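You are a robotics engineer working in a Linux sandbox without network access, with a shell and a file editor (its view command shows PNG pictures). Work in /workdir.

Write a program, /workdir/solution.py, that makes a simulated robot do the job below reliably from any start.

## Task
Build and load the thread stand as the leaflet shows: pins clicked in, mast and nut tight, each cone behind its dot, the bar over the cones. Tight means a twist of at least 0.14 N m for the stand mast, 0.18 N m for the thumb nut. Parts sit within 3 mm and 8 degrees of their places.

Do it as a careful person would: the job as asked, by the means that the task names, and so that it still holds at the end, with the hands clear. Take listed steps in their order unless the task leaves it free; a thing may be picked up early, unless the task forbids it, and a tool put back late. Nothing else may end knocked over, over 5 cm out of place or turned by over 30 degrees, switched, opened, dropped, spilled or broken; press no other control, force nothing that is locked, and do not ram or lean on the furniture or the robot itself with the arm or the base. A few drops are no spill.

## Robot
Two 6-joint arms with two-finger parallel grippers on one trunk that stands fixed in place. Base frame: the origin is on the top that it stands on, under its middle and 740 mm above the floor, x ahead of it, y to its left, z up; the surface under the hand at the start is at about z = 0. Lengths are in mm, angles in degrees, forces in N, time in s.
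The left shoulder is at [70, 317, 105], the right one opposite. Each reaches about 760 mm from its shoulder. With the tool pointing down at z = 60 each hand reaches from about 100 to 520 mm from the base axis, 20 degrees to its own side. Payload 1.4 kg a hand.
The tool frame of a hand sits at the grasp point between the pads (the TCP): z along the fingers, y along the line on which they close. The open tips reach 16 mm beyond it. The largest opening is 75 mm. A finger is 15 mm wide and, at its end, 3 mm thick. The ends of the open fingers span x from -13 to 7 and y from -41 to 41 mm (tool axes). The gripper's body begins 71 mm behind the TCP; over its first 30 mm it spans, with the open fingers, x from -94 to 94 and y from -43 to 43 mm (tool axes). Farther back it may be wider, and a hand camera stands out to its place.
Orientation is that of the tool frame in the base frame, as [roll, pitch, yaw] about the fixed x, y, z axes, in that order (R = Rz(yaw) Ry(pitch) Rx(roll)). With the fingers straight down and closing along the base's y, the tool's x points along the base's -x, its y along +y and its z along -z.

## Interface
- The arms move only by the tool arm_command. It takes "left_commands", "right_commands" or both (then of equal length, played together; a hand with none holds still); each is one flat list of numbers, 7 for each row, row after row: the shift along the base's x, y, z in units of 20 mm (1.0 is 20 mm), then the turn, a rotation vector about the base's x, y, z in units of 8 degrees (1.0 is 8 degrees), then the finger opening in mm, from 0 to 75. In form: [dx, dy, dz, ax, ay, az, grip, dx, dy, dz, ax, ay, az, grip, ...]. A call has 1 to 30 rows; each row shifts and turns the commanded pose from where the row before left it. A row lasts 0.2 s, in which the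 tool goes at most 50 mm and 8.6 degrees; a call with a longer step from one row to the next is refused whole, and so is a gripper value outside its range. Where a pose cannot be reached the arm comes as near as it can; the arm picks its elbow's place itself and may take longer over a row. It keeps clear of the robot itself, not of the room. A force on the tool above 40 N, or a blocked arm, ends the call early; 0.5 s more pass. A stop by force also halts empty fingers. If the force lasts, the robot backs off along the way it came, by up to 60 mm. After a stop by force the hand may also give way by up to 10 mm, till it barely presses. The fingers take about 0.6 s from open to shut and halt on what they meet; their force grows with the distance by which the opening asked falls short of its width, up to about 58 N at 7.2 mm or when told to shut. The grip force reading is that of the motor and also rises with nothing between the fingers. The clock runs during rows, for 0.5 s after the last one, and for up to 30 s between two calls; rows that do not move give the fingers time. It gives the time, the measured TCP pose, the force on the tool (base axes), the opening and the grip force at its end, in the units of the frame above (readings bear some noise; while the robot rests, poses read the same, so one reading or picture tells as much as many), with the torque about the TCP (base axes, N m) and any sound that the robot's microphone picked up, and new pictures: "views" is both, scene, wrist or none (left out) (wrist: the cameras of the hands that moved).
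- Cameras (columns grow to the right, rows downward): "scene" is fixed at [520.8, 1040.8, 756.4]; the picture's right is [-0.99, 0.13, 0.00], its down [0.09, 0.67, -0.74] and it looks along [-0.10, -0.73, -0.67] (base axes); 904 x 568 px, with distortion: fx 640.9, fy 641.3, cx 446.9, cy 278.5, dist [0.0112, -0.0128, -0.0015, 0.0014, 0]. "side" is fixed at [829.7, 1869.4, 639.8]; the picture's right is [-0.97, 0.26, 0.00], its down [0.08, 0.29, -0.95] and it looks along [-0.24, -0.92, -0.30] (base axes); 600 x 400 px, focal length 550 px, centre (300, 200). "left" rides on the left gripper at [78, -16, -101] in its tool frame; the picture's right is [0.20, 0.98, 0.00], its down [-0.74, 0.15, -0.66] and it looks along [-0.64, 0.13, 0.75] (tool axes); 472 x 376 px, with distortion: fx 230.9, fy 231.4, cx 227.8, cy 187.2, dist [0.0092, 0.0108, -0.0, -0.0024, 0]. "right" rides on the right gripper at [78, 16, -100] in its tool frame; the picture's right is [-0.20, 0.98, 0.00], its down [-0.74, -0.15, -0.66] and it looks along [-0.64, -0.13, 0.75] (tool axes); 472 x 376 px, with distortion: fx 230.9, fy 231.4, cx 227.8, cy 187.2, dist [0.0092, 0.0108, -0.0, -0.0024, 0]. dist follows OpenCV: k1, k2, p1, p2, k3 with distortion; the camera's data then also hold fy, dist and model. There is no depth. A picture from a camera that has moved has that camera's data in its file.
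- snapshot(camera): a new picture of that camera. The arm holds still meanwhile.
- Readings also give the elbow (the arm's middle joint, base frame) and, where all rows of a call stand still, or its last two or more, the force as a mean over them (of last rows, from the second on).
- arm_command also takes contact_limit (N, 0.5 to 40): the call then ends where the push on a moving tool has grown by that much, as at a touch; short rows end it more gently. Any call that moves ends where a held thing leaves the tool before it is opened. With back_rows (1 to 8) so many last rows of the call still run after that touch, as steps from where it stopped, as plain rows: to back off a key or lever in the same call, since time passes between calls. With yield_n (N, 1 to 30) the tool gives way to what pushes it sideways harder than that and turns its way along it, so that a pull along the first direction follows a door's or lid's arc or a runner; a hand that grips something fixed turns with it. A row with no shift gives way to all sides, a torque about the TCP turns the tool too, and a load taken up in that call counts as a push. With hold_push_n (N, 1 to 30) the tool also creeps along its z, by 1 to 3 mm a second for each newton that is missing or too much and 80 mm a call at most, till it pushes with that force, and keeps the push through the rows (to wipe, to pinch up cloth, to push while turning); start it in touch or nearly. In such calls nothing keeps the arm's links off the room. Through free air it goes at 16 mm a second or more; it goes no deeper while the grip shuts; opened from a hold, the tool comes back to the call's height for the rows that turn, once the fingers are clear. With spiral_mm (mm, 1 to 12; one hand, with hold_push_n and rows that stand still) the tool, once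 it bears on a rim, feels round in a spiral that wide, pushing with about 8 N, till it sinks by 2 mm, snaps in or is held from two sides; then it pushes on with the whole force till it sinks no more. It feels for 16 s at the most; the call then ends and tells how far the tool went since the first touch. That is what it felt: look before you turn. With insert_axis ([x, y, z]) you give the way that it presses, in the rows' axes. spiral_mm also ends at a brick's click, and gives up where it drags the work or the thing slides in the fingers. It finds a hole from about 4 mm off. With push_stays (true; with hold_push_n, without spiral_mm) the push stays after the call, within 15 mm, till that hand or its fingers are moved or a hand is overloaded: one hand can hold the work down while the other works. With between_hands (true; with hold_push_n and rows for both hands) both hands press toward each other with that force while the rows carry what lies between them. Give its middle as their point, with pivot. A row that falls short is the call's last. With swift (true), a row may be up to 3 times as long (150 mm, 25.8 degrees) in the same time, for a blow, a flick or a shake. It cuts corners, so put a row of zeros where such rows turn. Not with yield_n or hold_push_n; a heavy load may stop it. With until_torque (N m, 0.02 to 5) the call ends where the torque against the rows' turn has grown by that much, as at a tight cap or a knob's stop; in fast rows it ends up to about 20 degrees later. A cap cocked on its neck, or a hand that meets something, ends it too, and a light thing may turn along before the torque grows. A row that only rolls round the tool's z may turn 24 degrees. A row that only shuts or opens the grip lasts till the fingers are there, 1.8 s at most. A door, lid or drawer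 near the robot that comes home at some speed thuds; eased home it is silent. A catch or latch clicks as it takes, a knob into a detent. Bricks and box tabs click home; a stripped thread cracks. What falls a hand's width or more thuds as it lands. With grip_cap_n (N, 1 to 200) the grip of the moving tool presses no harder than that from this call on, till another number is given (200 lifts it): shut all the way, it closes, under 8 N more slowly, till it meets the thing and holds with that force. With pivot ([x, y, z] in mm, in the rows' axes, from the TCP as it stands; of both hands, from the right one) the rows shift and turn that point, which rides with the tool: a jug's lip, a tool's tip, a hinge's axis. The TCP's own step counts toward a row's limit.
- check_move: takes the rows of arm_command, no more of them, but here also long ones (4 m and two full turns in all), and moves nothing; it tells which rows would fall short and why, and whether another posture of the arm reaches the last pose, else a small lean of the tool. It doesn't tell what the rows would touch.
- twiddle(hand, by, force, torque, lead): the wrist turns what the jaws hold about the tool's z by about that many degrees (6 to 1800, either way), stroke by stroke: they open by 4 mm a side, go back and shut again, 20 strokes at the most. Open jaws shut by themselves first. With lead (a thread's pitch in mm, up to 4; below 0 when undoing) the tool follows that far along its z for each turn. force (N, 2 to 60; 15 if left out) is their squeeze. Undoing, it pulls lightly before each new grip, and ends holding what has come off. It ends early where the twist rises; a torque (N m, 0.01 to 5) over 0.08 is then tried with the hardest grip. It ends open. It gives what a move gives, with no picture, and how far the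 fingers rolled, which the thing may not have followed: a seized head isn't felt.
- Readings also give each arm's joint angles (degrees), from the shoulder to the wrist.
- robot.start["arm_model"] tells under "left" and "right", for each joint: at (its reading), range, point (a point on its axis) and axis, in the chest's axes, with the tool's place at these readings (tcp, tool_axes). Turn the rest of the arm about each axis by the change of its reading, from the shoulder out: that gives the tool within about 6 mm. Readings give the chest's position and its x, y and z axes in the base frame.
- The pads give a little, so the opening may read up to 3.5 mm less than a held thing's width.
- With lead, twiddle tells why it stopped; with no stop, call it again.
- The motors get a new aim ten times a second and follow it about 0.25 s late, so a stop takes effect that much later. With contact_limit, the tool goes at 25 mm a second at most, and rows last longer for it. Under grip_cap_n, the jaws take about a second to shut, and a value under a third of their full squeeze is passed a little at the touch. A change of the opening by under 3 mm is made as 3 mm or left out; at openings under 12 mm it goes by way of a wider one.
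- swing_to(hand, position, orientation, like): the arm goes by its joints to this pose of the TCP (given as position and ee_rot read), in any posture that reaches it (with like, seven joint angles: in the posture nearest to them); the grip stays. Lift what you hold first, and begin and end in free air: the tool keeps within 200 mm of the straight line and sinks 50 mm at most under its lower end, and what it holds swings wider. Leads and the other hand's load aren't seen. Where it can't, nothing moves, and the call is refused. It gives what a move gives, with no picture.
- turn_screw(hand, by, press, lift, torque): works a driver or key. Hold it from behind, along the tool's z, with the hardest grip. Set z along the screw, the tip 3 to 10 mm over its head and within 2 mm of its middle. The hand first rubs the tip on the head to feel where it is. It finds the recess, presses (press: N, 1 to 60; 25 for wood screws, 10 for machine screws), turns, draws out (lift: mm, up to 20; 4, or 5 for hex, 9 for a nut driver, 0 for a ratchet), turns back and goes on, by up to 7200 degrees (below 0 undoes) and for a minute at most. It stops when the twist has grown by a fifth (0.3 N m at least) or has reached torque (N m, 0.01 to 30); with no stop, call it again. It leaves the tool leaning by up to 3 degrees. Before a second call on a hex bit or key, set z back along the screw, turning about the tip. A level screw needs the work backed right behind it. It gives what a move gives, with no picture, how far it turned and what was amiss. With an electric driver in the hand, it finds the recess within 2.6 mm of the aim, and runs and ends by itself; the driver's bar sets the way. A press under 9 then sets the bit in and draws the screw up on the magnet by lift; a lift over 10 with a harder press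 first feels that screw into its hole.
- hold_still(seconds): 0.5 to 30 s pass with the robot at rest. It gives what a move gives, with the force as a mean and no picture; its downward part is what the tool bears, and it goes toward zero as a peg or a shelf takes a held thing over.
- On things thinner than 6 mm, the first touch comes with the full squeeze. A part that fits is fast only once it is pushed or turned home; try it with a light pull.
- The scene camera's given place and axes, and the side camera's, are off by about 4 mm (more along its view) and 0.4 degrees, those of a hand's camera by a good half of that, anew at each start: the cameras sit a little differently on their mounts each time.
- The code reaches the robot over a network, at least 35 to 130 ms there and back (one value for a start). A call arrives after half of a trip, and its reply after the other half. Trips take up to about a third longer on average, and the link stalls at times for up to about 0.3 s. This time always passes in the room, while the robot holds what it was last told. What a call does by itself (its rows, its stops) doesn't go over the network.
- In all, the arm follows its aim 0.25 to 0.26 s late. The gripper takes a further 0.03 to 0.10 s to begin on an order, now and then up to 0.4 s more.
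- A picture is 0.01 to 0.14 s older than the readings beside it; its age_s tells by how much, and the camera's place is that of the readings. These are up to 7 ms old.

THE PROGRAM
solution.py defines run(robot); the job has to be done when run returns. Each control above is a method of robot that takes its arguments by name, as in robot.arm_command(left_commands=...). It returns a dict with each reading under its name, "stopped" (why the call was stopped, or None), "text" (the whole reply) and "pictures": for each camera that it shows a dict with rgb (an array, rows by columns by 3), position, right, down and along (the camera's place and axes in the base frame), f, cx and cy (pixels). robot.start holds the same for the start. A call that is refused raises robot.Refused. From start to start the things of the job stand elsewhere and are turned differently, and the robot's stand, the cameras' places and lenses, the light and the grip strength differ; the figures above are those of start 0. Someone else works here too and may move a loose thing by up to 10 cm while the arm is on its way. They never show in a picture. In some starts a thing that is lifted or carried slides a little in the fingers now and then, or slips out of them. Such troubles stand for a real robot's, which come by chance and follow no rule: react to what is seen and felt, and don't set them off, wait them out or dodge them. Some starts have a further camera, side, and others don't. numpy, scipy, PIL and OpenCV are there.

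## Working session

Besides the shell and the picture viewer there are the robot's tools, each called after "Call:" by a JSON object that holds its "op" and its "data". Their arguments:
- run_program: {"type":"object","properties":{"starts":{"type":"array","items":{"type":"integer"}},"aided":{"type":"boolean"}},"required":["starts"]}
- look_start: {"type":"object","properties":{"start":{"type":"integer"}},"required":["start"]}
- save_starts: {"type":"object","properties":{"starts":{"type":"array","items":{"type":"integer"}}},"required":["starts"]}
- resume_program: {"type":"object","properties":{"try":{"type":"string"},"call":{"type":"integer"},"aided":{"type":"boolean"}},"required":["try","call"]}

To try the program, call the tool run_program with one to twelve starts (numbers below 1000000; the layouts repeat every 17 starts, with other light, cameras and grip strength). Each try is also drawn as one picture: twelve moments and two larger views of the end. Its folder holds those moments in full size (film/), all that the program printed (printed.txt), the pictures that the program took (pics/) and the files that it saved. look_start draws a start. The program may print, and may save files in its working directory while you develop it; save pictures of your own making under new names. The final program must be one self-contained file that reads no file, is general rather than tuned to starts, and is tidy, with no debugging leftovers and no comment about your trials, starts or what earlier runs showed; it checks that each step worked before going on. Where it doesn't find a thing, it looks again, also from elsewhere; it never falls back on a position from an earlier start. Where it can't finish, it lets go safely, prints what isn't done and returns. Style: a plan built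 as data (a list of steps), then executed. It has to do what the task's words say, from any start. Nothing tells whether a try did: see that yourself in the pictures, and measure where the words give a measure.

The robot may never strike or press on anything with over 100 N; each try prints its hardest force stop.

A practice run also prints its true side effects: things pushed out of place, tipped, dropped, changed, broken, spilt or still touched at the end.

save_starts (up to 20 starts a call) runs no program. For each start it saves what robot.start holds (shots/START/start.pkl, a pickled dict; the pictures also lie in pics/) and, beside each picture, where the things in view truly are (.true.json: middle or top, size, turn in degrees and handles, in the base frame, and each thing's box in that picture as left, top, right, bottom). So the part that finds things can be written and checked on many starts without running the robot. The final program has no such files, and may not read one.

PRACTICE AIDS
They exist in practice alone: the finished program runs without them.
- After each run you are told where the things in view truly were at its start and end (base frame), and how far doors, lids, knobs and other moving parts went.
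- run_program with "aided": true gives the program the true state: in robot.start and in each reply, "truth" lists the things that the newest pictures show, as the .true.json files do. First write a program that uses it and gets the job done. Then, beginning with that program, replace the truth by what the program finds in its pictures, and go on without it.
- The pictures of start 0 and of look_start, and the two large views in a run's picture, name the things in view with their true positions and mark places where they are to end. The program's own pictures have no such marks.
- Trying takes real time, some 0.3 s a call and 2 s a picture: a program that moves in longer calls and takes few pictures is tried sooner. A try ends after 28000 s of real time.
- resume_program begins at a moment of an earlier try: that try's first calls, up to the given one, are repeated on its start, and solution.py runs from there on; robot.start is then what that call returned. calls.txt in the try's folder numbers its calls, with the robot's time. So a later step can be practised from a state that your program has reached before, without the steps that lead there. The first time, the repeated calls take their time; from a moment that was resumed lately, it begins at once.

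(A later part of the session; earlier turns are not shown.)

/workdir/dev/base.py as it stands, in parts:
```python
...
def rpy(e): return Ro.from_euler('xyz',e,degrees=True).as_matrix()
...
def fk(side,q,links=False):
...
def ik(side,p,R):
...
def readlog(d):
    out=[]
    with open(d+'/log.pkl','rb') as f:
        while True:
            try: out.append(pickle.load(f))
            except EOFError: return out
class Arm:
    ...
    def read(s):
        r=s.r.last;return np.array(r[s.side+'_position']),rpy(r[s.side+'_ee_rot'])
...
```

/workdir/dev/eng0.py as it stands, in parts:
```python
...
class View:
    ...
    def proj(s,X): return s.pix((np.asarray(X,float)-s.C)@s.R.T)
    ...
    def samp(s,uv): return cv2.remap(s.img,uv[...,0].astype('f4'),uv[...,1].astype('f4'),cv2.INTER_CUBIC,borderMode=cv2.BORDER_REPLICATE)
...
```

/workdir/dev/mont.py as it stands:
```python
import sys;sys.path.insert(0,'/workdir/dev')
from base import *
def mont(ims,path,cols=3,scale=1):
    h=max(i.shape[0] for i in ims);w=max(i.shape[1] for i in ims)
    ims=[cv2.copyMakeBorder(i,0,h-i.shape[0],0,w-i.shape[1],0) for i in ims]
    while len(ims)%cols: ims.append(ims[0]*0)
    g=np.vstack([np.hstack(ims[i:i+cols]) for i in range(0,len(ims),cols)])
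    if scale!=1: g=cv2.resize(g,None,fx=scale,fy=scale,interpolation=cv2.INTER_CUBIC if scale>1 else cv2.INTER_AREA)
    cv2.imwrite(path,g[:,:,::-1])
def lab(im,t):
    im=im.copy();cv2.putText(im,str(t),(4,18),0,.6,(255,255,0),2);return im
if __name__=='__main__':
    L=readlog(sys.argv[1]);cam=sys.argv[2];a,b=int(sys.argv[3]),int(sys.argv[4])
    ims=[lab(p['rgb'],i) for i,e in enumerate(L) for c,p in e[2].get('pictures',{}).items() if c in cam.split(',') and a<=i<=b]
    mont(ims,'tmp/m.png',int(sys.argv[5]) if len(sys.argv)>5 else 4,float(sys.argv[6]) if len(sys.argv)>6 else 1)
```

```bash
cd /workdir; cat > tmp/t.py <<'E'
import sys,glob;sys.path.insert(0,'dev')
from eng0 import *
for d,side,rng in(('runs/003_start1','right',range(3,50)),('runs/004_start1','left',range(2,32))):
  L=readlog(d);pq=None;A=[];B=[]
  for i in rng:
    e=L[i]
    if e[3][0]!=side: continue
    r=e[2];qc=ik(side,e[3][1],e[3][2]);q=ik(side,np.array(r[side+'_position']),rpy(r[side+'_ee_rot']))
    p,R,pts,ax=fk(side,q,True);J=np.vstack([np.cross(ax,p-pts[:6]).T/1000,ax.T]);tau=J.T@np.r_[r[side+'_force'],r[side+'_torque']]
    A.append(qc-q);B.append(tau)
    if pq is not None and (i>36 or side=='left' or i>25): print(i,'moved',q-pq,'lag',qc-q,'tau',tau)
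    pq=q
  A,B=np.array(A),np.array(B)
  for j in range(6): print(j,np.polyfit(A[:,j],B[:,j],1),np.corrcoef(A[:,j],B[:,j])[0,1])
E
python3 tmp/t.py | cut -c1-170
```

```text
26 moved [-0.04  0.01 -0.01 -0.   -0.02 -0.04] lag [-0.17 -0.45 -0.2   0.05 -0.04 -0.23] tau [ 0.28 -0.09 -0.35 -0.27 -0.15  0.07]
27 moved [-0.02 -0.01  0.01 -0.    0.04  0.07] lag [-0.15 -0.31 -0.69  0.41 -0.08 -0.29] tau [-0.07  0.11  0.1  -0.03  0.04  0.02]
28 moved [-0.02 -0.05 -0.16  0.11  0.09 -0.02] lag [-0.13 -0.13 -1.03  0.66 -0.17 -0.28] tau [ 0.08  0.51  0.81  0.37 -0.03  0.07]
29 moved [-0.04  0.06 -1.03  0.47 -0.08 -0.12] lag [-0.08 -0.05 -0.49  0.55 -0.09 -0.16] tau [ 0.08  0.24  0.22  0.02 -0.03 -0.02]
30 moved [ 0.   -0.04 -0.33  0.37  0.    0.  ] lag [-0.09  0.12 -0.66  0.54 -0.09 -0.16] tau [-0.03  0.58  0.9   0.42  0.03  0.04]
31 moved [ 0.   -0.02  0.02  0.    0.    0.  ] lag [-0.09  0.01 -0.18  0.17 -0.1  -0.17] tau [-0.01  0.11  0.22  0.14 -0.01  0.01]
32 moved [ 0.   -0.02  0.07 -0.05  0.    0.  ] lag [-0.09 -0.11  0.25 -0.14 -0.1  -0.17] tau [ 0.17 -0.41 -0.89 -0.52 -0.07  0.02]
33 moved [-0.09  0.02  0.41 -0.14 -0.04 -0.08] lag [-0.   -0.26  0.33 -0.37 -0.06 -0.09] tau [ 0.32 -0.34 -0.95 -0.62 -0.16  0.1 ]
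34 moved [-0.03  0.09  0.38 -0.27 -0.01 -0.03] lag [ 0.03 -0.48  0.43 -0.45 -0.05 -0.06] tau [ 0.06 -0.18 -0.64 -0.44 -0.01  0.02]
35 moved [ 0.   -0.11  0.68 -0.47  0.    0.  ] lag [ 0.03 -0.49  0.24 -0.34 -0.05 -0.06] tau [-0.   -0.41 -1.02 -0.64  0.05 -0.01]
38 moved [ 14.94  17.37 -15.3    6.75   1.74   4.36] lag [ 0.35  0.91 -0.95  0.65  0.22  0.44] tau [-0.27  1.09  1.9   1.2   0.07 -0.02]
39 moved [ 0.03  7.89 -0.51  1.91 -0.36  0.09] lag [ 0.02  0.66  0.08  0.56 -0.14  0.23] tau [ 0.02 -0.08  0.36  0.43  0.01 -0.05]
40 moved [  1.91  17.45 -16.32   9.81  -0.3   -7.42] lag [ 0.19  0.94 -1.24  0.64 -0.48 -0.21] tau [ 0.02  1.09  2.04  1.6  -0.04  0.05]
41 moved [ -0.74 -29.78  45.98 -45.27  -2.93  -0.47] lag [-0.14 -0.66  0.53 -0.36 -0.21 -0.1 ] tau [-0.1  -0.45 -1.7  -1.22  0.03 -0.04]
42 moved [ 3.29  0.35 -1.11  2.61 15.83 29.12] lag [ 0.25  0.7  -0.82  0.74  0.35  0.45] tau [-0.99  0.42  1.53  1.08  0.4  -0.23]
43 moved [  3.32  -9.77  10.4  -12.98   7.97  -0.67] lag [ 0.43 -0.47  0.24 -0.21  0.56 -0.21] tau [ 0.37 -0.43 -1.59 -1.06 -0.16  0.07]
44 moved [-14.66   1.55  -2.34   3.93 -50.14 -56.94] lag [-0.06  0.74 -1.06  1.04 -0.22 -0.66] tau [ 0.8   0.85  1.59  0.87 -0.19  0.15]
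45 moved [  2.33  19.85 -22.02  26.84  18.7   -6.61] lag [ 0.21  0.93 -0.76  0.44  0.37 -0.1 ] tau [-0.37  0.69  1.86  1.34  0.1   0.19]
46 moved [  5.62   7.92 -10.6   14.3    9.54 -25.06] lag [ 0.46  0.72 -0.61  0.36  0.55 -0.14] tau [-0.02  0.68  1.42  0.97 -0.2   0.21]
47 moved [ -6.99   7.57 -12.08   4.67   0.54  81.71] lag [-0.3  -0.09  0.7  -0.3   0.01  0.4 ] tau [ 0.39  0.11  0.42  0.38 -0.15 -0.05]
48 moved [  6.63 -27.48  37.92 -39.46  -2.06 -21.25] lag [ 0.31 -0.65  0.36 -0.27 -0.59 -0.4 ] tau [-0.26 -0.49 -1.42 -0.99  0.09  0.01]
49 moved [ -5.   -11.    -7.83  19.03  -2.75  -4.89] lag [-0.23 -0.35 -0.86  0.79 -0.59 -0.33] tau [0.07 0.47 0.84 0.38 0.02 0.01]
0 [-0.51  0.04] -0.46652611392015897
1 [0.64 0.15] 0.7330958091951878
2 [-1.38 -0.08] -0.777829970737249
3 [0.77 0.06] 0.5599552031594501
4 [0.1  0.01] 0.2199866755791013
5 [-0.16  0.  ] -0.5580241444073784
20 moved [ 16.54  11.44   2.46 -13.98  -0.24  -2.48] lag [ 0.3   0.96 -0.73 -0.62 -0.17 -0.58] tau [-0.5   1.09  2.06  1.34  0.17  0.02]
21 moved [  0.76  -8.07  19.59 -26.22  -0.21  -0.12] lag [ 0.26 -0.76  0.52 -0.45 -0.19  0.41] tau [-0.08 -0.67 -1.53 -0.95  0.05 -0.02]
22 moved [ -0.18  24.29 -36.85  41.47   0.17  -0.16] lag [-0.03  1.02 -1.23  0.59  0.51 -0.13] tau [-0.28  0.79  2.03  1.63  0.07  0.01]
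23 moved [ -4.51 -29.44  19.57  -9.03  -1.64  -4.05] lag [-0.36 -1.24  1.52 -0.85 -0.26 -0.51] tau [-0.05 -0.35 -0.87 -0.55  0.02  0.03]
24 moved [ 14.9  -13.31  20.63  -2.71   1.37   4.3 ] lag [ 0.25 -0.51  0.23 -0.03  0.38  0.34] tau [-0.08 -0.25 -0.83 -0.46  0.01 -0.06]
25 moved [  5.22 -11.51  15.06 -14.29  16.48  31.49] lag [ 0.29 -0.2   0.24 -0.28  0.41  0.36] tau [ 0.24 -0.45 -0.93 -0.41 -0.12 -0.02]
26 moved [ 20.96   7.02 -11.13  14.15 -16.48 -34.31] lag [ 0.09  0.76 -0.83  0.52 -0.65 -0.7 ] tau [-0.08  0.48  1.1   0.51  0.01  0.06]
27 moved [  3.33   2.74   9.74 -12.68   0.06   2.44] lag [ 0.42  0.81  0.68 -0.89  0.23  0.4 ] tau [-0.05 -0.28 -0.15  0.22  0.05 -0.04]
28 moved [  0.05 -12.08  14.69 -16.42  -0.14   0.34] lag [-0.02 -0.61  0.94 -0.91 -0.28 -0.09] tau [-0.04 -0.45 -1.15 -0.56  0.04 -0.02]
29 moved [ -3.24  10.12 -27.72  32.04  -0.48  -3.14] lag [-0.05  0.08  0.09 -0.16 -0.09 -0.34] tau [ 0.21  0.38  1.18  0.68 -0.14  0.09]
30 moved [-43.72 -20.08  -4.15  11.26  -7.61 -11.88] lag [-0.47 -0.26 -0.53  0.18 -0.74 -0.31] tau [ 0.08  0.17 -0.01 -0.19 -0.06  0.01]
31 moved [  0.42   6.7   -5.59   6.4  -31.61 -43.22] lag [ 0.06  0.52 -0.69  0.65 -0.66 -1.05] tau [0.1  0.34 1.09 0.5  0.29 0.04]
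0 [-0.18 -0.04] -0.2372875888000892
1 [0.54 0.05] 0.7710047294694684
2 [-1.26  0.17] -0.8163921992751989
3 [0.66 0.21] 0.45378518761250775
4 [-0.05  0.03] -0.20383387067094036
5 [-0.07 -0.  ] -0.7744239408567142
```

```bash
cd /workdir; ls dev runs; cat > tmp/t.py <<'E'
import sys,glob,json;sys.path.insert(0,'dev')
from eng0 import *
D={}
for f in sorted(glob.glob('shots/*/start.pkl')):
    s=pickle.load(open(f,'rb'));d=f[:-9]
    for cam in('scene',):
        v=View(s['pictures'][cam]);th=json.load(open(d+f'pics/000_{cam}.true.json'))['things']
        X,Y=np.meshgrid(np.arange(150,550,10.),np.arange(-400,400,10.));uv=v.proj(np.c_[X.ravel(),Y.ravel(),0*X.ravel()]);ok=(uv[:,0]>0)&(uv[:,0]<903)&(uv[:,1]>0)&(uv[:,1]<567)
        c=v.samp(uv[ok][None])[0];w=c[(c[:,0]>1.15*c[:,1])&(c[:,1]>1.15*c[:,2])&(c[:,0]<2*c[:,1])];wood=np.median(w,0);D.setdefault('woodraw',[]).append(wood)
        for t in th:
            n=t['name'];p=np.array(t['centre'])
            if n=='stand mast':p[2]=150
            if n=='pin cushion':p[2]=28
            if n=='guide bar':p[2]=10;p[:2]+=95*np.array([np.cos(np.radians(t['yaw'])),np.sin(np.radians(t['yaw']))])
            if n=='spool pin':p[2]=80
            if n=='cone holder':p[2]=12
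            c=v.samp(v.proj(p)[None,None])[0,0]/wood*[140,95,58]
            if n=='overlock cone':
                h=cv2.cvtColor(np.clip(c,0,255).astype('u1')[None,None],cv2.COLOR_RGB2HSV)[0,0,0];n+=' '+('red' if h<12 or h>170 else 'yellow' if h<35 else 'green' if h<85 else 'blue')
            D.setdefault(n,[]).append(c)
for n,c in D.items():
    c=np.array(c)+8;f=np.c_[np.log(c[:,0]/c[:,1]),np.log(c[:,2]/c[:,1]),np.log(c.max(1)/148)]
    print('%-22s'%n,len(c),np.median(c-8,0).round(),np.percentile(f,[15,50,85],0).T.round(2).tolist())
c=np.array(D['woodraw']);print(c.min(0),c.max(0))
E
python3 tmp/t.py
```

```text
dev:
base.py
cam.py
eng0.py
exp1.py
exp2.py
kin0.py
mont.py
ortho.py
platefit.py

runs:
003_start1
004_start1
woodraw                37 [120.  86.  53.] [[0.27, 0.31, 0.35], [-0.46, -0.4, -0.35], [-0.34, -0.15, -0.04]]
cone holder            148 [203. 181. 154.] [[0.07, 0.09, 0.14], [-0.21, -0.12, -0.08], [-0.07, 0.35, 0.69]]
overlock cone yellow   44 [161. 120.  35.] [[0.08, 0.23, 0.28], [-1.51, -1.38, -0.12], [-0.77, 0.13, 0.53]]
overlock cone green    37 [ 59. 133.  55.] [[-0.81, -0.75, -0.64], [-0.86, -0.83, -0.79], [-0.33, -0.05, 0.19]]
overlock cone red      31 [150.  30.  27.] [[0.77, 1.44, 1.59], [-0.17, -0.11, -0.05], [-0.51, 0.06, 0.41]]
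overlock cone blue     36 [ 50.  80. 139.] [[-0.48, -0.41, -0.34], [0.4, 0.49, 0.53], [-0.3, -0.01, 0.21]]
guide bar              37 [224. 199. 172.] [[0.07, 0.09, 0.12], [-0.2, -0.12, -0.08], [0.36, 0.45, 0.56]]
pin cushion            37 [202.  94. 110.] [[0.43, 0.78, 0.83], [-0.06, 0.16, 0.25], [0.14, 0.35, 0.49]]
spool pin              148 [130.  98.  66.] [[0.13, 0.26, 0.35], [-0.43, -0.34, -0.15], [-0.25, -0.07, 0.13]]
stand mast             37 [70. 63. 52.] [[0.05, 0.12, 0.2], [-0.27, -0.15, -0.07], [-0.92, -0.65, -0.23]]
thumb nut              36 [57. 53. 49.] [[0.03, 0.07, 0.12], [-0.16, -0.08, -0.04], [-1.04, -0.83, -0.5]]
stand base             1 [93. 85. 74.] [[0.08, 0.08, 0.08], [-0.13, -0.13, -0.13], [-0.38, -0.38, -0.38]]
[88.17 63.84 35.71] [158.88 112.64  75.72]
```

```bash
mkdir -p /workdir/dev/src; cd /workdir/dev/src; cat > 00_head.py <<'E'
"""Build and load the thread stand as its leaflet shows.

One Kalman filter holds the places of all things and the errors of the arms and cameras; it is
updated by fitting the outlines of the things to every picture. The plan is a list of steps. Each
step picks a part, carries it on a collision-free path, homes in by sight, fits it and checks it.
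Lengths are in mm, angles in degrees (rotation vectors in radians), forces in N.
"""
import itertools
from dataclasses import dataclass

import cv2
import numpy as np
from scipy.spatial.transform import Rotation

UP = np.array([0.0, 0.0, 1.0])
DEG = np.pi / 180


class Trouble(Exception):
    """A part of a step did not work out."""


# ---------------------------------------------------------------- rigid motions

def rot(vector):
    return cv2.Rodrigues(np.array(vector, float))[0]


def rotvec(R):
    return Rotation.from_matrix(R).as_rotvec()


def norm(v):
    return np.linalg.norm(v, axis=-1)


def unit(v):
    return v / (norm(v)[..., None] + 1e-12)


def pose(p=(0, 0, 0), R=None, yaw=0.0):
    T = np.eye(4)
    T[:3, :3] = rot(UP * yaw * DEG) if R is None else R
    T[:3, 3] = p
    return T


def inv(T):
    return pose(-T[:3, :3].T @ T[:3, 3], T[:3, :3].T)


def carry(T, points):
    return np.asarray(points, float) @ T[:3, :3].T + T[:3, 3]


def shifted(T, by):
    return pose(T[:3, 3] + by, T[:3, :3])


def turned(T, vector, about):
    R = rot(vector)
    return pose(about + R @ (T[:3, 3] - about), R @ T[:3, :3])


def blend(A, B, t):
    turn = rot(t * rotvec(B[:3, :3] @ A[:3, :3].T))
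    return pose(A[:3, 3] + t * (B[:3, 3] - A[:3, 3]), turn @ A[:3, :3])


def angle_between(A, B):
    return norm(rotvec(B[:3, :3] @ A[:3, :3].T)) / DEG


def bearing(v):
    return np.arctan2(v[1], v[0]) / DEG


def towards(heading):
    return np.array([np.cos(heading * DEG), np.sin(heading * DEG), 0.0])


def wrap(angle, period=360):
    return (angle + period / 2) % period - period / 2


def tilt_of(T):
    return np.arccos(np.clip(T[2, 2], -1, 1)) / DEG


def tool_pose(p, heading, pitch):
    """The fingers close along a level line and lean from straight down towards the heading."""
    return pose(p, rot(UP * heading * DEG) @ rot((0, -pitch * DEG, 0)) @ np.diag([-1.0, 1, -1]))


E
cat > 10_kin.py <<'E'
# ---------------------------------------------------------------- the robot's build

SIGN = {"left": 1.0, "right": -1.0}
JOINT_LOW = np.array([-148.0, -88, 14, -88, 2, -118])
JOINT_HIGH = np.array([173.0, 118, 175, 88, 178, 118])
UPPER_ARM, FOREARM, FOREARM_DROP, WRIST, HAND, HAND_OFFSET = 264.0, 245.0, 60.0, 74.0, 166.3, 44.0
OPEN = 75.0


def arm_base(side):
    return np.array([60.0, 300 * SIGN[side], 105.0])


def forward(side, q):
    """Tool poses, and a point on and the direction of each joint's axis, for rows of angles."""
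    s = SIGN[side]
    q = np.atleast_2d(q)[:, :, None] * DEG
    out = np.cos(q[:, 0]) * [1, 0, 0] - s * np.sin(q[:, 0]) * [0, 1, 0]
    across = np.cross(UP, out)

    def leaning(angle):
        return np.sin(angle) * out + np.cos(angle) * UP

    base = np.broadcast_to(arm_base(side), out.shape)
    shoulder = base + 20 * out
    elbow = shoulder + UPPER_ARM * leaning(q[:, 1])
    bend = q[:, 1] + q[:, 2]
    wrist = elbow + FOREARM * leaning(bend) - FOREARM_DROP * leaning(bend + np.pi / 2)
    link, side_axis = leaning(bend + q[:, 3]), leaning(bend + q[:, 3] + np.pi / 2)
    knuckle = wrist + WRIST * link
    z = np.sin(q[:, 4]) * link - s * np.cos(q[:, 4]) * across
    x = np.cos(q[:, 5]) * side_axis - s * np.sin(q[:, 5]) * np.cross(z, side_axis)
    T = np.zeros((len(q), 4, 4))
    T[:, :3] = np.stack([x, np.cross(z, x), z, knuckle + HAND * z + HAND_OFFSET * x], -1)
    T[:, 3, 3] = 1
    points = np.stack([base, shoulder, elbow, wrist, knuckle, knuckle], 1)
    axes = np.stack([-s * UP + 0 * out, across, across, across, -s * side_axis, -s * z], 1)
    return T, points, axes


def inverse(side, T):
    """Joint angles for tool poses, elbow up; NaN where the arm is too short."""
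    s = SIGN[side]
    T = np.reshape(T, (-1, 4, 4))
    x, z = T[:, :3, 0], T[:, :3, 2]
    knuckle = T[:, :3, 3] - HAND_OFFSET * x - HAND * z - arm_base(side)
    out = unit(knuckle * [1, 1, 0])
    across = np.cross(UP, out)
    sideways = (z * across).sum(1)
    link = unit(z - sideways[:, None] * across)
    wrist = knuckle - WRIST * link
    r, h = (wrist * out).sum(1) - 20, wrist[:, 2]
    lower = np.hypot(FOREARM, FOREARM_DROP)
    c = (r * r + h * h - UPPER_ARM ** 2 - lower ** 2) / (2 * UPPER_ARM * lower)
    bend = np.arccos(np.where(np.abs(c) <= 1, c, np.nan))
    q2 = np.arctan2(r, h) - np.arctan2(lower * np.sin(bend), UPPER_ARM + lower * c)
    q3 = bend + np.arctan2(FOREARM_DROP, FOREARM)
    q4 = wrap(np.arctan2((link * out).sum(1), link[:, 2]) - q2 - q3, 2 * np.pi)
    side_axis = np.cross(across, link)
    q6 = -s * np.arctan2((x * np.cross(z, side_axis)).sum(1), (x * side_axis).sum(1))
    q1 = -s * np.arctan2(out[:, 1], out[:, 0])
    return np.stack([q1, q2, q3, q4, np.arccos(np.clip(-s * sideways, -1, 1)), q6], 1) / DEG


def joint_margin(q):
    return np.nan_to_num(np.minimum(q - JOINT_LOW, JOINT_HIGH - q).min(-1), nan=-99.0)


def ball_chain(a, b, radius, count):
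    return [(*p, radius) for p in np.linspace(a, b, count)]


def hand_balls(side, gap):
    """Balls (x, y, z, radius) that fill the hand, in its tool frame."""
    balls = []
    for z, far, thick in ((15, -8, 4), (9, -13, 4), (2, -18, 5), (-6, -23, 6.5), (-15, -30, 9),
                          (-27, -38, 14), (-41, -49, 20), (-58, -80, 25)):
        r = thick / 2
        for y in (-gap / 2 - r, gap / 2 + r):
            balls += ball_chain((5 - r, y, z), (far + r, y, z), r, 2 + int((5 - far) / (thick + 7)))
    for y in (-34, -11, 11, 34):
        balls += ball_chain((-10, y, -84), (-78, y, -84), 16, 4)
    balls += ball_chain((-44, 0, -112), (-44, 0, -170), 34, 3)
    balls += ball_chain((0, 4, -140), (66, 14, -116), 10, 5) + [(86, 17, -109, 20)]
    return np.array(balls) * [1, -SIGN[side], 1, 1]


def link_balls(points, axes, side):
    """Balls that fill wrist, forearm, elbow and upper arm, for rows of postures."""
    _, shoulder, elbow, wrist, knuckle, _ = np.moveaxis(points, 1, 0)
    balls = [(knuckle - 52 * -SIGN[side] * axes[:, 4], 40), (knuckle, 36), (wrist, 42)]
    crest = elbow + FOREARM_DROP * unit(np.cross(wrist - elbow, axes[:, 2]))
    balls += [(wrist + t * (crest - wrist), 36) for t in (0.2, 0.4, 0.6, 0.8)]
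    balls += [(crest, 48), (elbow, 56)]
    balls += [(elbow + t * (shoulder - elbow), 42) for t in (0.2, 0.4, 0.6, 0.8, 1)]
    return np.stack([np.c_[c, np.full(len(c), r)] for c, r in balls], 1)


def foot_balls(side):
    x, y, _ = arm_base(side)
    return np.array(ball_chain((x, y, 15), (x, y, 60), 44, 2))


POLE_BALLS = np.array(ball_chain((0, 0, 15), (0, 0, 60), 52, 2)
                      + ball_chain((0, 0, 100), (-130, 0, 640), 32, 13))

# Edges of the right hand's open fingers that its camera sees against the background, as
# (finger, from, to); y counts from the finger's inner face and the dark side lies to the left.
FINGER_EDGES = (
    (-1, (-43.7, 0, -33.7), (-9, 0, 12.5)), (-1, (4.3, -3, 14), (4.8, -6.6, -9)),
    (-1, (4.8, -8, -14), (4.5, -23.5, -49)), (1, (-9, 0, 14), (-44, 0, -43)),
    (1, (4.8, 6.6, -9), (4.8, 2.6, 14)), (1, (4.5, 23.5, -49), (5.1, 8, -14)))


def hand_outlines(side, gap):
    """Corner points of the convex pieces of the hand that block its own camera's view."""
    pieces = [[(-11, -47, -70), (-11, 47, -70), (2, -47, -100), (2, 47, -100), (-11, 0, -125)],
              [(4, y - gap / 2, z) for y in (-25, 36) for z in (-60, -68)]
              + [(-45, y - gap / 2, -68) for y in (-25, 36)]]
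    for finger in (-1, 1):
        tip = [(5, 0, 18), (5, 3, 18), (-7, 0, 18), (-7, 3, 18)]
        waist = [(5, 0, -11), (5, 7, -11), (-26, 0, -11), (-26, 7, -11)]
        root = [(5, 0, -65), (5, 25, -52), (5, 25, -65), (-58, 0, -60), (-58, 25, -60)]
        for piece in (tip + waist, waist + root):
            pieces.append([(x, finger * (gap / 2 + y), z) for x, y, z in piece])
    return [np.array(piece, float) * [1, -SIGN[side], 1] for piece in pieces]


E
cat > 20_shapes.py <<'E'
# ---------------------------------------------------------------- the shapes of the things

# Weights of red, green and blue by which a thing of that tone stands out from what lies round it.
CONTRAST = {None: (0, 0, 0), "white": (0.35, 0.15, 0.5), "dark": (-0.6, -0.4, 0),
            "mint": (-1, 0.5, 0.5), "red": (0.8, -0.8, 0), "green": (-0.5, 1, -0.5),
            "blue": (-0.7, 0, 0.7), "yellow": (0.3, 0.4, -0.7), "pink": (0.5, -1, 0.5)}
THREAD_COLOURS = ("yellow", "green", "red", "blue")


class Shape:
    """Upright round bodies (x, y, [(radius, z), ...], tone), rims on level faces
    (x, y, z, radius, tone inside) and slabs (half x, half y, low z, high z, tone)."""

    def __init__(self, bodies=(), rims=(), slabs=()):
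        self.bodies, self.rims, self.slabs = bodies, rims, slabs
        self.drums = np.array([(x, y, z0, z1, r0, r1) for x, y, profile, _ in bodies
                               for (r0, z0), (r1, z1) in zip(profile, profile[1:]) if z1 > z0],
                              float).reshape(-1, 6)
        self.height = max([*self.drums[:, 3], *(slab[3] for slab in slabs)])
        self.radius = max([*(norm(self.drums[:, :2]) + self.drums[:, 4:].max(1)),
                           *(np.hypot(*slab[:2]) for slab in slabs)])

    def outline(self, eye, step):
        """Rows of (point, tangent, outward direction, contrast, is-contour) as seen from eye."""
        rows = []

        def add(points, tangent, outward, tone, contour):
            rows.append(np.hstack([np.broadcast_to(a, (len(points), np.shape(a)[-1])) for a in
                                   (points, tangent, outward, CONTRAST[tone], [contour])]))

        def circle(x, y, z, r):
            count = max(12, int(2 * np.pi * r / step))
            a = np.arange(count) * 2 * np.pi / count
            radial = np.c_[np.cos(a), np.sin(a), 0 * a]
            return (x, y, z) + r * radial, np.cross(UP, radial), radial

        def line(a, b):
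            count = max(1, int(norm(b - a) / step))
            return a + (np.arange(count)[:, None] + 0.5) / count * (b - a), unit(b - a)

        for x, y, profile, tone in self.bodies:
            corners = np.array([(0, profile[0][1]), *profile, (0, profile[-1][1])], float)
            faces = unit(np.diff(corners, axis=0)[:, ::-1] * [1, -1])
            for (r, z), below, above in zip(profile, faces, faces[1:]):
                if below[0] * above[1] - below[1] * above[0] <= 0:
                    continue
                points, tangent, radial = circle(x, y, z, r)
                front = [((eye - points) * (f[0] * radial + f[1] * UP)).sum(1) > 0
                         for f in (below, above)]
                middle = unit(below + above)
                k = front[0] != front[1]
                add(points[k], tangent[k], middle[0] * radial[k] + middle[1] * UP, tone, 1)
                if tone is None and below @ above < 0.5:
                    k = front[0] & front[1]
                    add(points[k], tangent[k], radial[k], None, 0)
            for (r0, z0), (r1, z1) in zip(profile, profile[1:]):
                away = eye - (x, y, 0)
                ratio = (r0 + (r1 - r0) * (eye[2] - z0) / max(z1 - z0, 1e-6)) / norm(away[:2])
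                if z1 - z0 < 1 or abs(ratio) >= 1:
                    continue
                for sense in (-1, 1):
                    radial = towards(bearing(away) + sense * np.arccos(ratio) / DEG)
                    add(*line((x, y, z0) + r0 * radial, (x, y, z1) + r1 * radial), radial, tone, 1)
        for x, y, z, r, tone in self.rims:
            if eye[2] > z:
                add(*circle(x, y, z, r), tone, 0)
        for hx, hy, low, high, tone in self.slabs:
            for out, reach, half in (((1, 0, 0), hx, hy), ((-1, 0, 0), hx, hy),
                                     ((0, 1, 0), hy, hx), ((0, -1, 0), hy, hx)):
                out = np.array(out, float)
                z = low if eye @ out > reach else high
                middle, along = reach * out + z * UP, (half - 3) * np.cross(UP, out)
                add(*line(middle - along, middle + along), out + (UP if z == high else -UP), tone, 1)
        return np.vstack(rows)

    def blocks(self, start, end):
        """Which of the straight lines from start to end run through the shape."""
        way = end - start
        way = np.where(np.abs(way) < 1e-9, 1e-9, way)
        hit = np.zeros(len(start), bool)
        for hx, hy, low, high, _ in self.slabs:
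            a = ([0.3 - hx, 0.3 - hy, low + 0.3] - start) / way
            b = ([hx - 0.3, hy - 0.3, high - 0.3] - start) / way
            hit |= np.minimum(a, b).max(1).clip(0) < np.maximum(a, b).min(1).clip(None, 1)
        x, y, z0, z1, r0, r1 = self.drums.T[:, :, None]
        a, b = (z0 + 0.05 - start[:, 2]) / way[:, 2], (z1 - 0.05 - start[:, 2]) / way[:, 2]
        first, last = np.minimum(a, b).clip(0), np.maximum(a, b).clip(None, 1)
        slope = (r1 - r0) / (z1 - z0)
        px, py = start[:, 0] - x, start[:, 1] - y
        r, dr = r0 - 0.3 + slope * (start[:, 2] - z0), slope * way[:, 2]
        square = way[:, 0] ** 2 + way[:, 1] ** 2 - dr ** 2
        linear = px * way[:, 0] + py * way[:, 1] - r * dr
        nearest = np.clip(-linear / np.maximum(square, 1e-9), first, last)
        inside = np.min([(square * t + 2 * linear) * t for t in (first, nearest, last)], 0)
        return hit | ((first < last) & (inside + px ** 2 + py ** 2 - r ** 2 < 0)).any(0)

    def distance(self, points):
        """How far points lie from the shape; below zero inside it."""
        gaps = [np.stack([np.abs(points[:, 0]) - hx, np.abs(points[:, 1]) - hy,
                          np.maximum(low - points[:, 2], points[:, 2] - high)])
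                for hx, hy, low, high, _ in self.slabs]
        for x, y, z0, z1, r0, r1 in self.drums:
            r = r0 + (r1 - r0) * np.clip((points[:, 2] - z0) / (z1 - z0), 0, 1)
            gaps.append(np.stack([np.hypot(points[:, 0] - x, points[:, 1] - y) - r,
                                  np.maximum(z0 - points[:, 2], points[:, 2] - z1)]))
        return np.min([np.sqrt((g.clip(0) ** 2).sum(0)) + g.max(0).clip(None, 0) for g in gaps], 0)


def rod(radius, low, high, tone=None, at=(0, 0)):
    return (*at, [(radius, low), (radius, high)], tone)


# The plate's x runs from the dots to the sockets, its y along their row.
ROW_X, DOT_X, RING_X, PLATE_TOP, BOSS_TOP, STUD_TOP = 18.4, -43.4, -37.5, 12.0, 26.0, 42.0
STATIONS = (135.0, 58.0, -58.0, -135.0)
RACK_MAST, RACK_PINS, RACK_FLOOR = -100.0, (-44.0, 4.0, 52.0, 100.0), 10.0
RACK_TOP, PIN_LENGTH, MAST_SHOULDER, MAST_LENGTH = 25.0, 82.0, 165.0, 185.0


def plate_shape(dots=(None,) * 4):
    return Shape(
        [rod(13, PLATE_TOP, BOSS_TOP - 0.3, at=(ROW_X, y)) for y in STATIONS]
        + [rod(11.2, PLATE_TOP, BOSS_TOP, at=(ROW_X, 0)),
           rod(3.7, BOSS_TOP, STUD_TOP, at=(ROW_X, 0)), rod(23, PLATE_TOP, 20, at=(RING_X, 0))],
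        [(ROW_X, y, BOSS_TOP - 0.3, 6.25, "dark") for y in STATIONS]
        + [(DOT_X, y, PLATE_TOP, 8.9, tone) for y, tone in zip(STATIONS, dots)],
        [(61.9, 174.3, 1.0, PLATE_TOP - 1, "mint")])


def cone_shape(colour):
    return Shape([(0, 0, [(28, 0), (19, 100)], colour), rod(14, 100, 108, "white")],
                 [(0, 0, 108, 10, "dark")])


SHAPES = {
    "plate": plate_shape(),
    "rack": Shape([rod(11, RACK_FLOOR, RACK_TOP, at=(0, y)) for y in RACK_PINS]
                  + [rod(13, RACK_FLOOR, RACK_TOP, at=(0, RACK_MAST))],
                  slabs=[(23, 125, 0, RACK_FLOOR, None)]),
    "mast": Shape([rod(8, 0, MAST_SHOULDER), rod(12.5, 125, 153, "dark"),
                   rod(3.7, MAST_SHOULDER, MAST_LENGTH)]),
    "pin": Shape([(0, 0, [(6, 0), (6, 75), (4, PIN_LENGTH)], None)]),
    "holder": Shape([(0, 0, [(28, 0), (28, 4), (17, 4), (15, 36), (12.5, 40)], "white")],
                    [(0, 0, 40, 6.8, "dark")]),
    "bar": Shape(rims=[(0, 0, 10, 4.5, "dark")] + [(0, y, 10, 5, "dark") for y in STATIONS],
                 slabs=[(11, 150, 0, 10, "white")]),
    "nut": Shape([rod(15, 0, 18, "dark")], [(0, 0, 18, 4.3, "dark")]),
    "cushion": Shape([rod(19, 0, 15, "white"),
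                      (0, 0, [(18, 15), (17, 21), (13.5, 27), (8, 31.3), (2, 33)], "pink")]),
}


E
cat > 30_belief.py <<'E'
# ---------------------------------------------------------------- what is known, and how well

class Belief:
    """The joint covariance of all frames' errors."""

    def __init__(self):
        self.cov = np.zeros((0, 0))
        self.frames = []

    def admit(self, frame, sigma):
        start = len(self.cov)
        self.cov = np.pad(self.cov, (0, len(sigma)))
        frame.index = np.arange(start, len(self.cov))
        self.frames.append(frame)
        self.reset(frame.index, sigma)

    def reset(self, index, sigma):
        self.cov[index] = 0
        self.cov[:, index] = 0
        self.loosen(index, sigma)

    def loosen(self, index, sigma):
        self.cov[index, index] += np.square(sigma)

    def nudge(self, change):
        for frame in self.frames:
            if change[frame.index].any():
                frame.nudge(change[frame.index])

    def save(self):
        return self.cov.copy(), [frame.value.copy() for frame in self.frames]

    def restore(self, saved):
        self.cov = saved[0].copy()
        for frame, value in zip(self.frames, saved[1]):
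            frame.value = value.copy()


def spread(xy=0.0, z=0.0, tilt=0.0, yaw=0.0):
    return np.array([xy, xy, z, tilt * DEG, tilt * DEG, yaw * DEG])


class Frame:
    """An uncertain pose relative to a parent frame (None: the robot's base frame)."""

    def __init__(self, belief, parent, value, sigma):
        self.belief, self.parent, self.value = belief, parent, value
        belief.admit(self, sigma)

    def pose(self):
        return self.parent.pose() @ self.value if self.parent else self.value

    def at(self, point=(0, 0, 0)):
        return carry(self.pose(), point)

    def nudge(self, change):
        self.value = self.value @ pose(change[:3], rot(change[3:]))

    def twists(self):
        """How each error moves this frame: rows of shift at the base's origin, then of turn."""
        out = self.parent.twists() if self.parent else np.zeros((6, len(self.belief.cov)))
        T = self.pose()
        out[:3, self.index[:3]] = out[3:, self.index[3:]] = T[:3, :3]
        out[:3, self.index[3:]] = np.cross(T[:3, 3], T[:3, :3].T).T
        return out


class Joints:
    """An arm's read pose, put right by a lasting offset and a changing play in each joint."""

    OFFSET = np.array([0.4, 0.4, 0.4, 0.6, 0.6, 0.6]) * DEG
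    PLAY = np.array([0.15, 0.15, 0.15, 0.25, 0.25, 0.25]) * DEG

    def __init__(self, belief, side):
        self.belief, self.side, self.value = belief, side, np.zeros(12)
        self.read = self.q = self.levers = None
        belief.admit(self, np.r_[self.OFFSET, self.PLAY])

    def update(self, read, q):
        """Take a new reading; the play is forgotten as far as the joints have moved."""
        if self.q is not None:
            keep = np.exp(-(np.abs(q - self.q) + 0.1 * norm(q - self.q)) / 2) * 0.95
            play, cov = self.index[6:], self.belief.cov
            self.value[6:] *= keep
            cov[play] *= keep[:, None]
            cov[:, play] *= keep
            self.belief.loosen(play, self.PLAY * np.sqrt(1 - keep ** 2))
        self.read, self.q = read, q
        self.levers = self.levers_at(q)

    def levers_at(self, q):
        _, points, axes = forward(self.side, q)
        return np.c_[np.cross(points[0], axes[0]), axes[0]].T

    def correction(self, levers, read):
        twist = levers @ (self.value[:6] + self.value[6:])
        return pose(read[:3, 3] + twist[:3] + np.cross(twist[3:], read[:3, 3]),
                    rot(twist[3:]) @ read[:3, :3])

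    def pose(self):
        return self.correction(self.levers, self.read)

    def nudge(self, change):
        self.value = self.value + change

    def twists(self):
        out = np.zeros((6, len(self.belief.cov)))
        out[:, self.index] = np.tile(self.levers, 2)
        return out


class Thing(Frame):
    """A thing on the table, on another thing or in a hand; its origin is the middle of its foot."""

    def __init__(self, belief, kind, parent, value, sigma, colour=None):
        super().__init__(belief, parent, value, sigma)
        self.kind, self.colour = kind, colour
        self.name = f"{colour} {kind}" if colour else kind
        self.shape = cone_shape(colour) if kind == "cone" else SHAPES[kind]

    def attach(self, parent, value, sigma):
        self.parent, self.value = parent, value
        self.belief.reset(self.index, sigma)

    def outline(self, eye, step):
        return self.shape.outline(eye, step)


class Fingers:
    """The open fingers as a mark by which a hand's camera finds its place on the hand."""

    shape = None

    def __init__(self, tool, side, gap):
        self.pose, self.twists, self.side, self.gap = tool.pose, tool.twists, side, gap

    def outline(self, eye, step):
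        mirror = np.array([1, -SIGN[self.side], 1])
        rows = []
        for finger, a, b in FINGER_EDGES:
            points = (np.linspace(a, b, 16) + (0, finger * self.gap / 2, 0)) * mirror
            tangent = unit(points[-1] - points[0])
            outward = unit(np.cross(points[0] - eye, tangent)) * mirror[1]
            rows += [np.r_[p, tangent, outward, CONTRAST["dark"], 0] for p in points]
        return np.array(rows)


E
cat > 40_vision.py <<'E'
# ---------------------------------------------------------------- seeing

WOOD = np.array([128.0, 95.0, 65.0])
HUES = {"wood": (0.28, -0.35), "grey": (0.0, 0.0), "mint": (-0.22, -0.06), "yellow": (0.15, -1.2),
        "green": (-0.8, -0.7), "red": (1.3, 0.0), "blue": (-0.5, 0.6), "pink": (0.65, 0.22)}
TONES = [*HUES, "white", "dark"]


def camera_pose(picture):
    u, _, vt = np.linalg.svd(np.array([picture[k] for k in ("right", "down", "along")], float).T)
    return pose(picture["position"], u @ vt)


class View:
    """A picture, with the frame of its camera and what blocks its sight."""

    def __init__(self, picture, camera, balls):
        self.camera, self.balls, self.frozen = camera, balls, None
        self.focal = np.array([picture["f"], picture.get("fy", picture["f"])])
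        self.centre = np.array([picture["cx"], picture["cy"]])
        self.lens = np.array(picture.get("dist", np.zeros(5)), float)
        self.image = cv2.GaussianBlur(picture["rgb"].astype(np.float32), (0, 0), 0.7)
        self.size = np.array(self.image.shape[1::-1])
        self.covered = np.zeros(self.image.shape[:2], np.uint8)
        self.labels = None

    def pose(self):
        return self.camera.pose() if self.frozen is None else self.frozen

    def pixels(self, local):
        depth = np.maximum(local[..., 2], 1.0)
        x, y = local[..., 0] / depth, local[..., 1] / depth
        r2 = np.minimum(x * x + y * y, 4)
        k1, k2, p1, p2, k3 = self.lens
        grow = 1 + r2 * (k1 + r2 * (k2 + r2 * k3)) + 2 * (p1 * y + p2 * x)
        return np.stack([x * grow + p2 * r2, y * grow + p1 * r2], -1) * self.focal + self.centre

    def project(self, points):
        return self.pixels(carry(inv(self.pose()), points))

    def cover(self, pieces):
        """Mask the convex hulls of sets of points."""
        for piece in pieces:
            hull = cv2.convexHull(self.project(piece).clip(-2000, 2000).round().astype(np.int32))
            cv2.fillConvexPoly(self.covered, hull, 1)
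        self.covered = cv2.dilate(self.covered, np.ones((7, 7), np.uint8))

    def lookup(self, array, uv):
        u, v = np.moveaxis(np.clip(uv + 0.5, 0, self.size - 1).astype(int), -1, 0)
        return array[v, u]

    def inside(self, uv):
        return ((uv > 3) & (uv < self.size - 4)).all(-1)

    def behind_robot(self, points):
        eye = self.pose()[:3, 3]
        centres, rays = self.balls[:, :3] - eye, unit(points - eye)
        along = rays @ centres.T
        miss = (centres ** 2).sum(1) - along ** 2
        return ((miss < self.balls[:, 3] ** 2) & (along > 0)
                & (along < norm(points - eye)[:, None])).any(1)

    def balance(self, gain):
        """Bring the table's wood to its usual colour; returns the gain, for views without wood."""
        x, y = np.meshgrid(np.arange(100, 620, 8.0), np.arange(-500, 500, 8.0))
        uv = self.project(np.c_[x.ravel(), y.ravel(), 0 * x.ravel()])
        r, g, b = colours = self.lookup(self.image, uv[self.inside(uv)]).T
        wood = (r > 1.14 * g) & (r < 1.8 * g) & (g > 1.14 * b) & (g < 2.2 * b)
        if wood.sum() > 150:
            gain = WOOD / np.median(colours[:, wood], 1)
        self.image *= gain.astype(np.float32)
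        return gain

    def tones(self):
        """Each pixel's index in TONES."""
        if self.labels is None:
            r, g, b = np.moveaxis(np.log(self.image + 8), -1, 0)
            self.labels = np.argmin([(r - g - x) ** 2 + (b - g - y) ** 2
                                     for x, y in HUES.values()], 0).astype(np.uint8)
            level, grey = self.image.max(2), self.labels == TONES.index("grey")
            self.labels[grey & (level > 135)] = TONES.index("white")
            self.labels[grey & (level < 85) | (level < 35)] = TONES.index("dark")
        return self.labels


def strength(difference, contrast):
    """How well colour steps from outside to inside an edge agree with its tone."""
    signed = (difference * contrast).sum(-1)
    return np.where(contrast.any(-1), signed, norm(difference) * 0.8)


class Edges:
    """The outline points of a group of things that a view shows."""

    def __init__(self, view, group, others):
        self.view, self.group = view, group
        eye = view.pose()[:3, 3]
        rows, owner = [], []
        for k, thing in enumerate(group):
            T = thing.pose()
            local_eye = carry(inv(T), eye)
            found = thing.outline(local_eye, 4 * max(norm(local_eye), 110) / view.focal[0])
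            if thing.shape:
                near = found[:, :3] + 1.2 * unit(found[:, 6:9])
                far = near + 60 * unit(near - local_eye)
                found = found[(found[:, 12] == 0) | ~thing.shape.blocks(near, far)
                              | ~found[:, 9:12].any(1)]
            points = carry(T, found[:, :3])
            uv = view.project(points)
            keep = view.inside(uv) & ((points - eye) @ view.pose()[:3, 2] > 20)
            if thing.shape:
                keep &= (view.lookup(view.covered, uv) == 0) & ~view.behind_robot(points)
            rows.append(np.c_[found, points, found[:, 3:6] @ T[:3, :3].T,
                              found[:, 6:9] @ T[:3, :3].T][keep])
            owner += [k] * keep.sum()
        rows, owner = np.vstack(rows), np.array(owner, int)
        for thing in others:
            if len(rows):
                to_local = inv(thing.pose())
                free = ~thing.shape.blocks(carry(to_local, rows[:, 13:16]), carry(to_local, eye))
                rows, owner = rows[free], owner[free]
        self.local, self.contrast, self.owner = rows[:, :3], rows[:, 9:12], owner
        points = rows[:, 13:16]
        uv = view.project(points)
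        self.normal = unit(view.project(points + 0.1 * rows[:, 16:19]) - uv)[:, ::-1] * [1, -1]
        outward = view.project(points + 0.1 * rows[:, 19:22]) - uv
        self.normal *= np.where((outward * self.normal).sum(1) < 0, -1, 1)[:, None]

    def __len__(self):
        return len(self.owner)

    def points(self):
        poses = np.array([thing.pose() for thing in self.group])[self.owner]
        return np.einsum("nij,nj->ni", poses[:, :3, :3], self.local) + poses[:, :3, 3]

    def slopes(self):
        """How each point's pixel moves with each error of the belief."""
        view, points = self.view, self.points()
        T = view.pose()
        local = carry(inv(T), points)
        by_point = (T[:3, :2].T - (local[:, :2] / local[:, 2:])[:, :, None] * T[:3, 2]) \
            * (view.focal / local[:, 2:])[:, :, None]
        by_twist = np.concatenate([by_point, np.cross(points[:, None], by_point)], 2)
        own = view.camera.twists() * (view.frozen is None)
        out = np.zeros((len(self), 2, own.shape[1]))
        for k, thing in enumerate(self.group):
            out[self.owner == k] = by_twist[self.owner == k] @ (thing.twists() - own)
        return out

    def agreement(self, uv, width, pick=slice(None)):
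        """The share of the points that lie on a fitting colour step, for trial sets of pixels."""
        step = width * self.normal[pick]
        difference = (self.view.lookup(self.view.image, uv - step)
                      - self.view.lookup(self.view.image, uv + step))
        return np.clip(strength(difference, self.contrast[pick]) / 45, -0.3, 1).mean(-1)

    def search(self, reach):
        """The picture's edge next to each point: its pixel, its offset and a weight."""
        uv = self.view.project(self.points())
        s = np.arange(-reach - 1, reach + 1.01, 0.5)
        line = (uv[:, None] + s[:, None] * self.normal[:, None]).astype(np.float32)
        colours = cv2.remap(self.view.image, line, None, cv2.INTER_CUBIC,
                            borderMode=cv2.BORDER_REPLICATE)
        g = strength(colours[:, :-2] - colours[:, 2:], self.contrast[:, None])
        peak = (g[:, 1:-1] >= g[:, 2:]) & (g[:, 1:-1] > g[:, :-2]) & (g[:, 1:-1] > 2.5)
        merit = peak * np.sqrt(g[:, 1:-1].clip(0)) * np.exp(-(s[2:-2] / reach) ** 2)
        best, row = merit.argmax(1), np.arange(len(uv))
        a, b, c = (g[row, best + k] for k in range(3))
        offset = s[best + 2] + np.clip(0.25 * (a - c) / np.minimum(a - 2 * b + c, -1e-6), -0.3, 0.3)
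        weight = np.clip(b / 12, 0, 1) * (merit.max(1) > 0)
        return uv + offset[:, None] * self.normal, offset, weight

    def support(self):
        """For each thing of the group: its number of points, and the share that lie on edges."""
        if not len(self):
            return [(0, 0.0)] * len(self.group)
        _, offset, weight = self.search(2)
        good = (np.abs(offset) < 1.1) & (weight > 0.3)
        return [(int((self.owner == k).sum()), good[self.owner == k].sum()
                 / max((self.owner == k).sum(), 1)) for k in range(len(self.group))]


def rough_fit(edges, cov, limit):
    """Try the errors that move the outline most on a grid; returns the best, and the grid's step."""
    pick = slice(None, None, max(1, len(edges) // 200))
    slopes = edges.slopes()[pick]
    values, vectors = np.linalg.eigh(cov)
    root = vectors * np.sqrt(values.clip(0))
    across = np.einsum("nk,nkj->nj", edges.normal[pick], slopes) @ root
    values, vectors = np.linalg.eigh(across.T @ across / len(across))
    sizes, modes = np.sqrt(values[:-5:-1].clip(1e-9)), root @ vectors[:, :-5:-1]
    reach, step = np.minimum(3 * sizes, limit), 1.2
    while np.prod(2 * (reach / step).astype(int) + 1) > 4000:
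        step *= 1.15
    grid = np.array(list(itertools.product(*(np.arange(-n, n + 1) for n in
                                             (reach / step).astype(int))))) * step / sizes
    uv = edges.view.project(edges.points()[pick]) + np.einsum("nkj,hj->hnk", slopes @ modes, grid)
    merit = edges.agreement(uv, 0.6 + 0.8 * step, pick) - 0.008 * (grid ** 2).sum(1)
    return modes @ grid[merit.argmax()], step


def fit(belief, view, group, others, needed=0.5):
    """Update the belief from the group's outline in a view, if enough of it lies on edges.
    Returns each thing's number of visible outline points and the share of them on edges."""
    edges = Edges(view, group, others)
    if len(edges) < 15:
        return [(0, 0.0)] * len(group)
    saved, cov = belief.save(), belief.cov
    total, step = np.zeros(len(cov)), np.inf
    for _ in range(3):
        if step > 2 and len(edges) >= 15:
            change, step = rough_fit(edges, cov, 2.5 * step)
            belief.nudge(change)
            total += change
            edges = Edges(view, group, others)
    for k, reach in enumerate((5, 4, 3, 2.5, 2, 1.5)):
        if len(edges) < 15:
            belief.restore(saved)
            return [(0, 0.0)] * len(group)
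        target, _, weight = edges.search(reach)
        H = np.einsum("nk,nkj->nj", edges.normal, edges.slopes())
        miss = ((target - view.project(edges.points())) * edges.normal).sum(1)
        change = np.zeros(len(cov))
        for _ in range(3):
            weighted = H.T * weight / (1 + ((miss - H @ change) / (0.3 * reach)) ** 2)
            gain = cov @ np.linalg.inv(np.eye(len(cov)) + weighted @ H @ cov)
            change = gain @ (weighted @ (miss + H @ total)) - total
        belief.nudge(change)
        total += change
        if k in (1, 3):
            edges = Edges(view, group, others)
    support = edges.support()
    if sum(n * share for n, share in support) < needed * len(edges):
        belief.restore(saved)
    else:
        belief.cov = (gain + gain.T) / 2
    return support


E
cat > ../build.py <<'E'
import glob,sys
src=''.join(open(f).read() for f in sorted(glob.glob('/workdir/dev/src/*.py')))
open('/workdir/dev/sol.py','w').write(src)
if len(sys.argv)>1:
    extra=''.join(open(f).read() for f in sys.argv[1:] if f!='-')
    open('/workdir/solution.py','w').write(src+extra)
E
cd /workdir; python3 dev/build.py; cat > tmp/t.py <<'E'
import sys;sys.path.insert(0,'dev')
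import base as B, numpy as np
from sol import *
rng=np.random.default_rng(0)
for side in SIGN:
    for _ in range(3):
        q=rng.uniform([-40,-20,40,-60,30,-100],[60,60,120,60,150,100]);p,R,P,A=B.fk(side,q,True);T,pts,ax=forward(side,q)
        print(np.abs(T[0]-pose(p,R)).max(),np.abs(ax[0]-A).max(),np.abs(inverse(side,T)-q).max())
print(len(hand_balls('left',75)))
E
python3 tmp/t.py
```

```text
2.842170943040401e-14 1.1102230246251565e-16 7.09263758835732e-11
1.1368683772161603e-13 8.049116928532385e-16 1.6363799204555107e-11
1.1368683772161603e-13 1.1102230246251565e-16 3.1889157980913296e-11
1.1368683772161603e-13 2.220446049250313e-16 6.775735528208315e-11
5.684341886080802e-14 1.97758476261356e-16 1.8964385617437074e-11
5.684341886080802e-14 2.220446049250313e-16 2.616928895804449e-11
83
```

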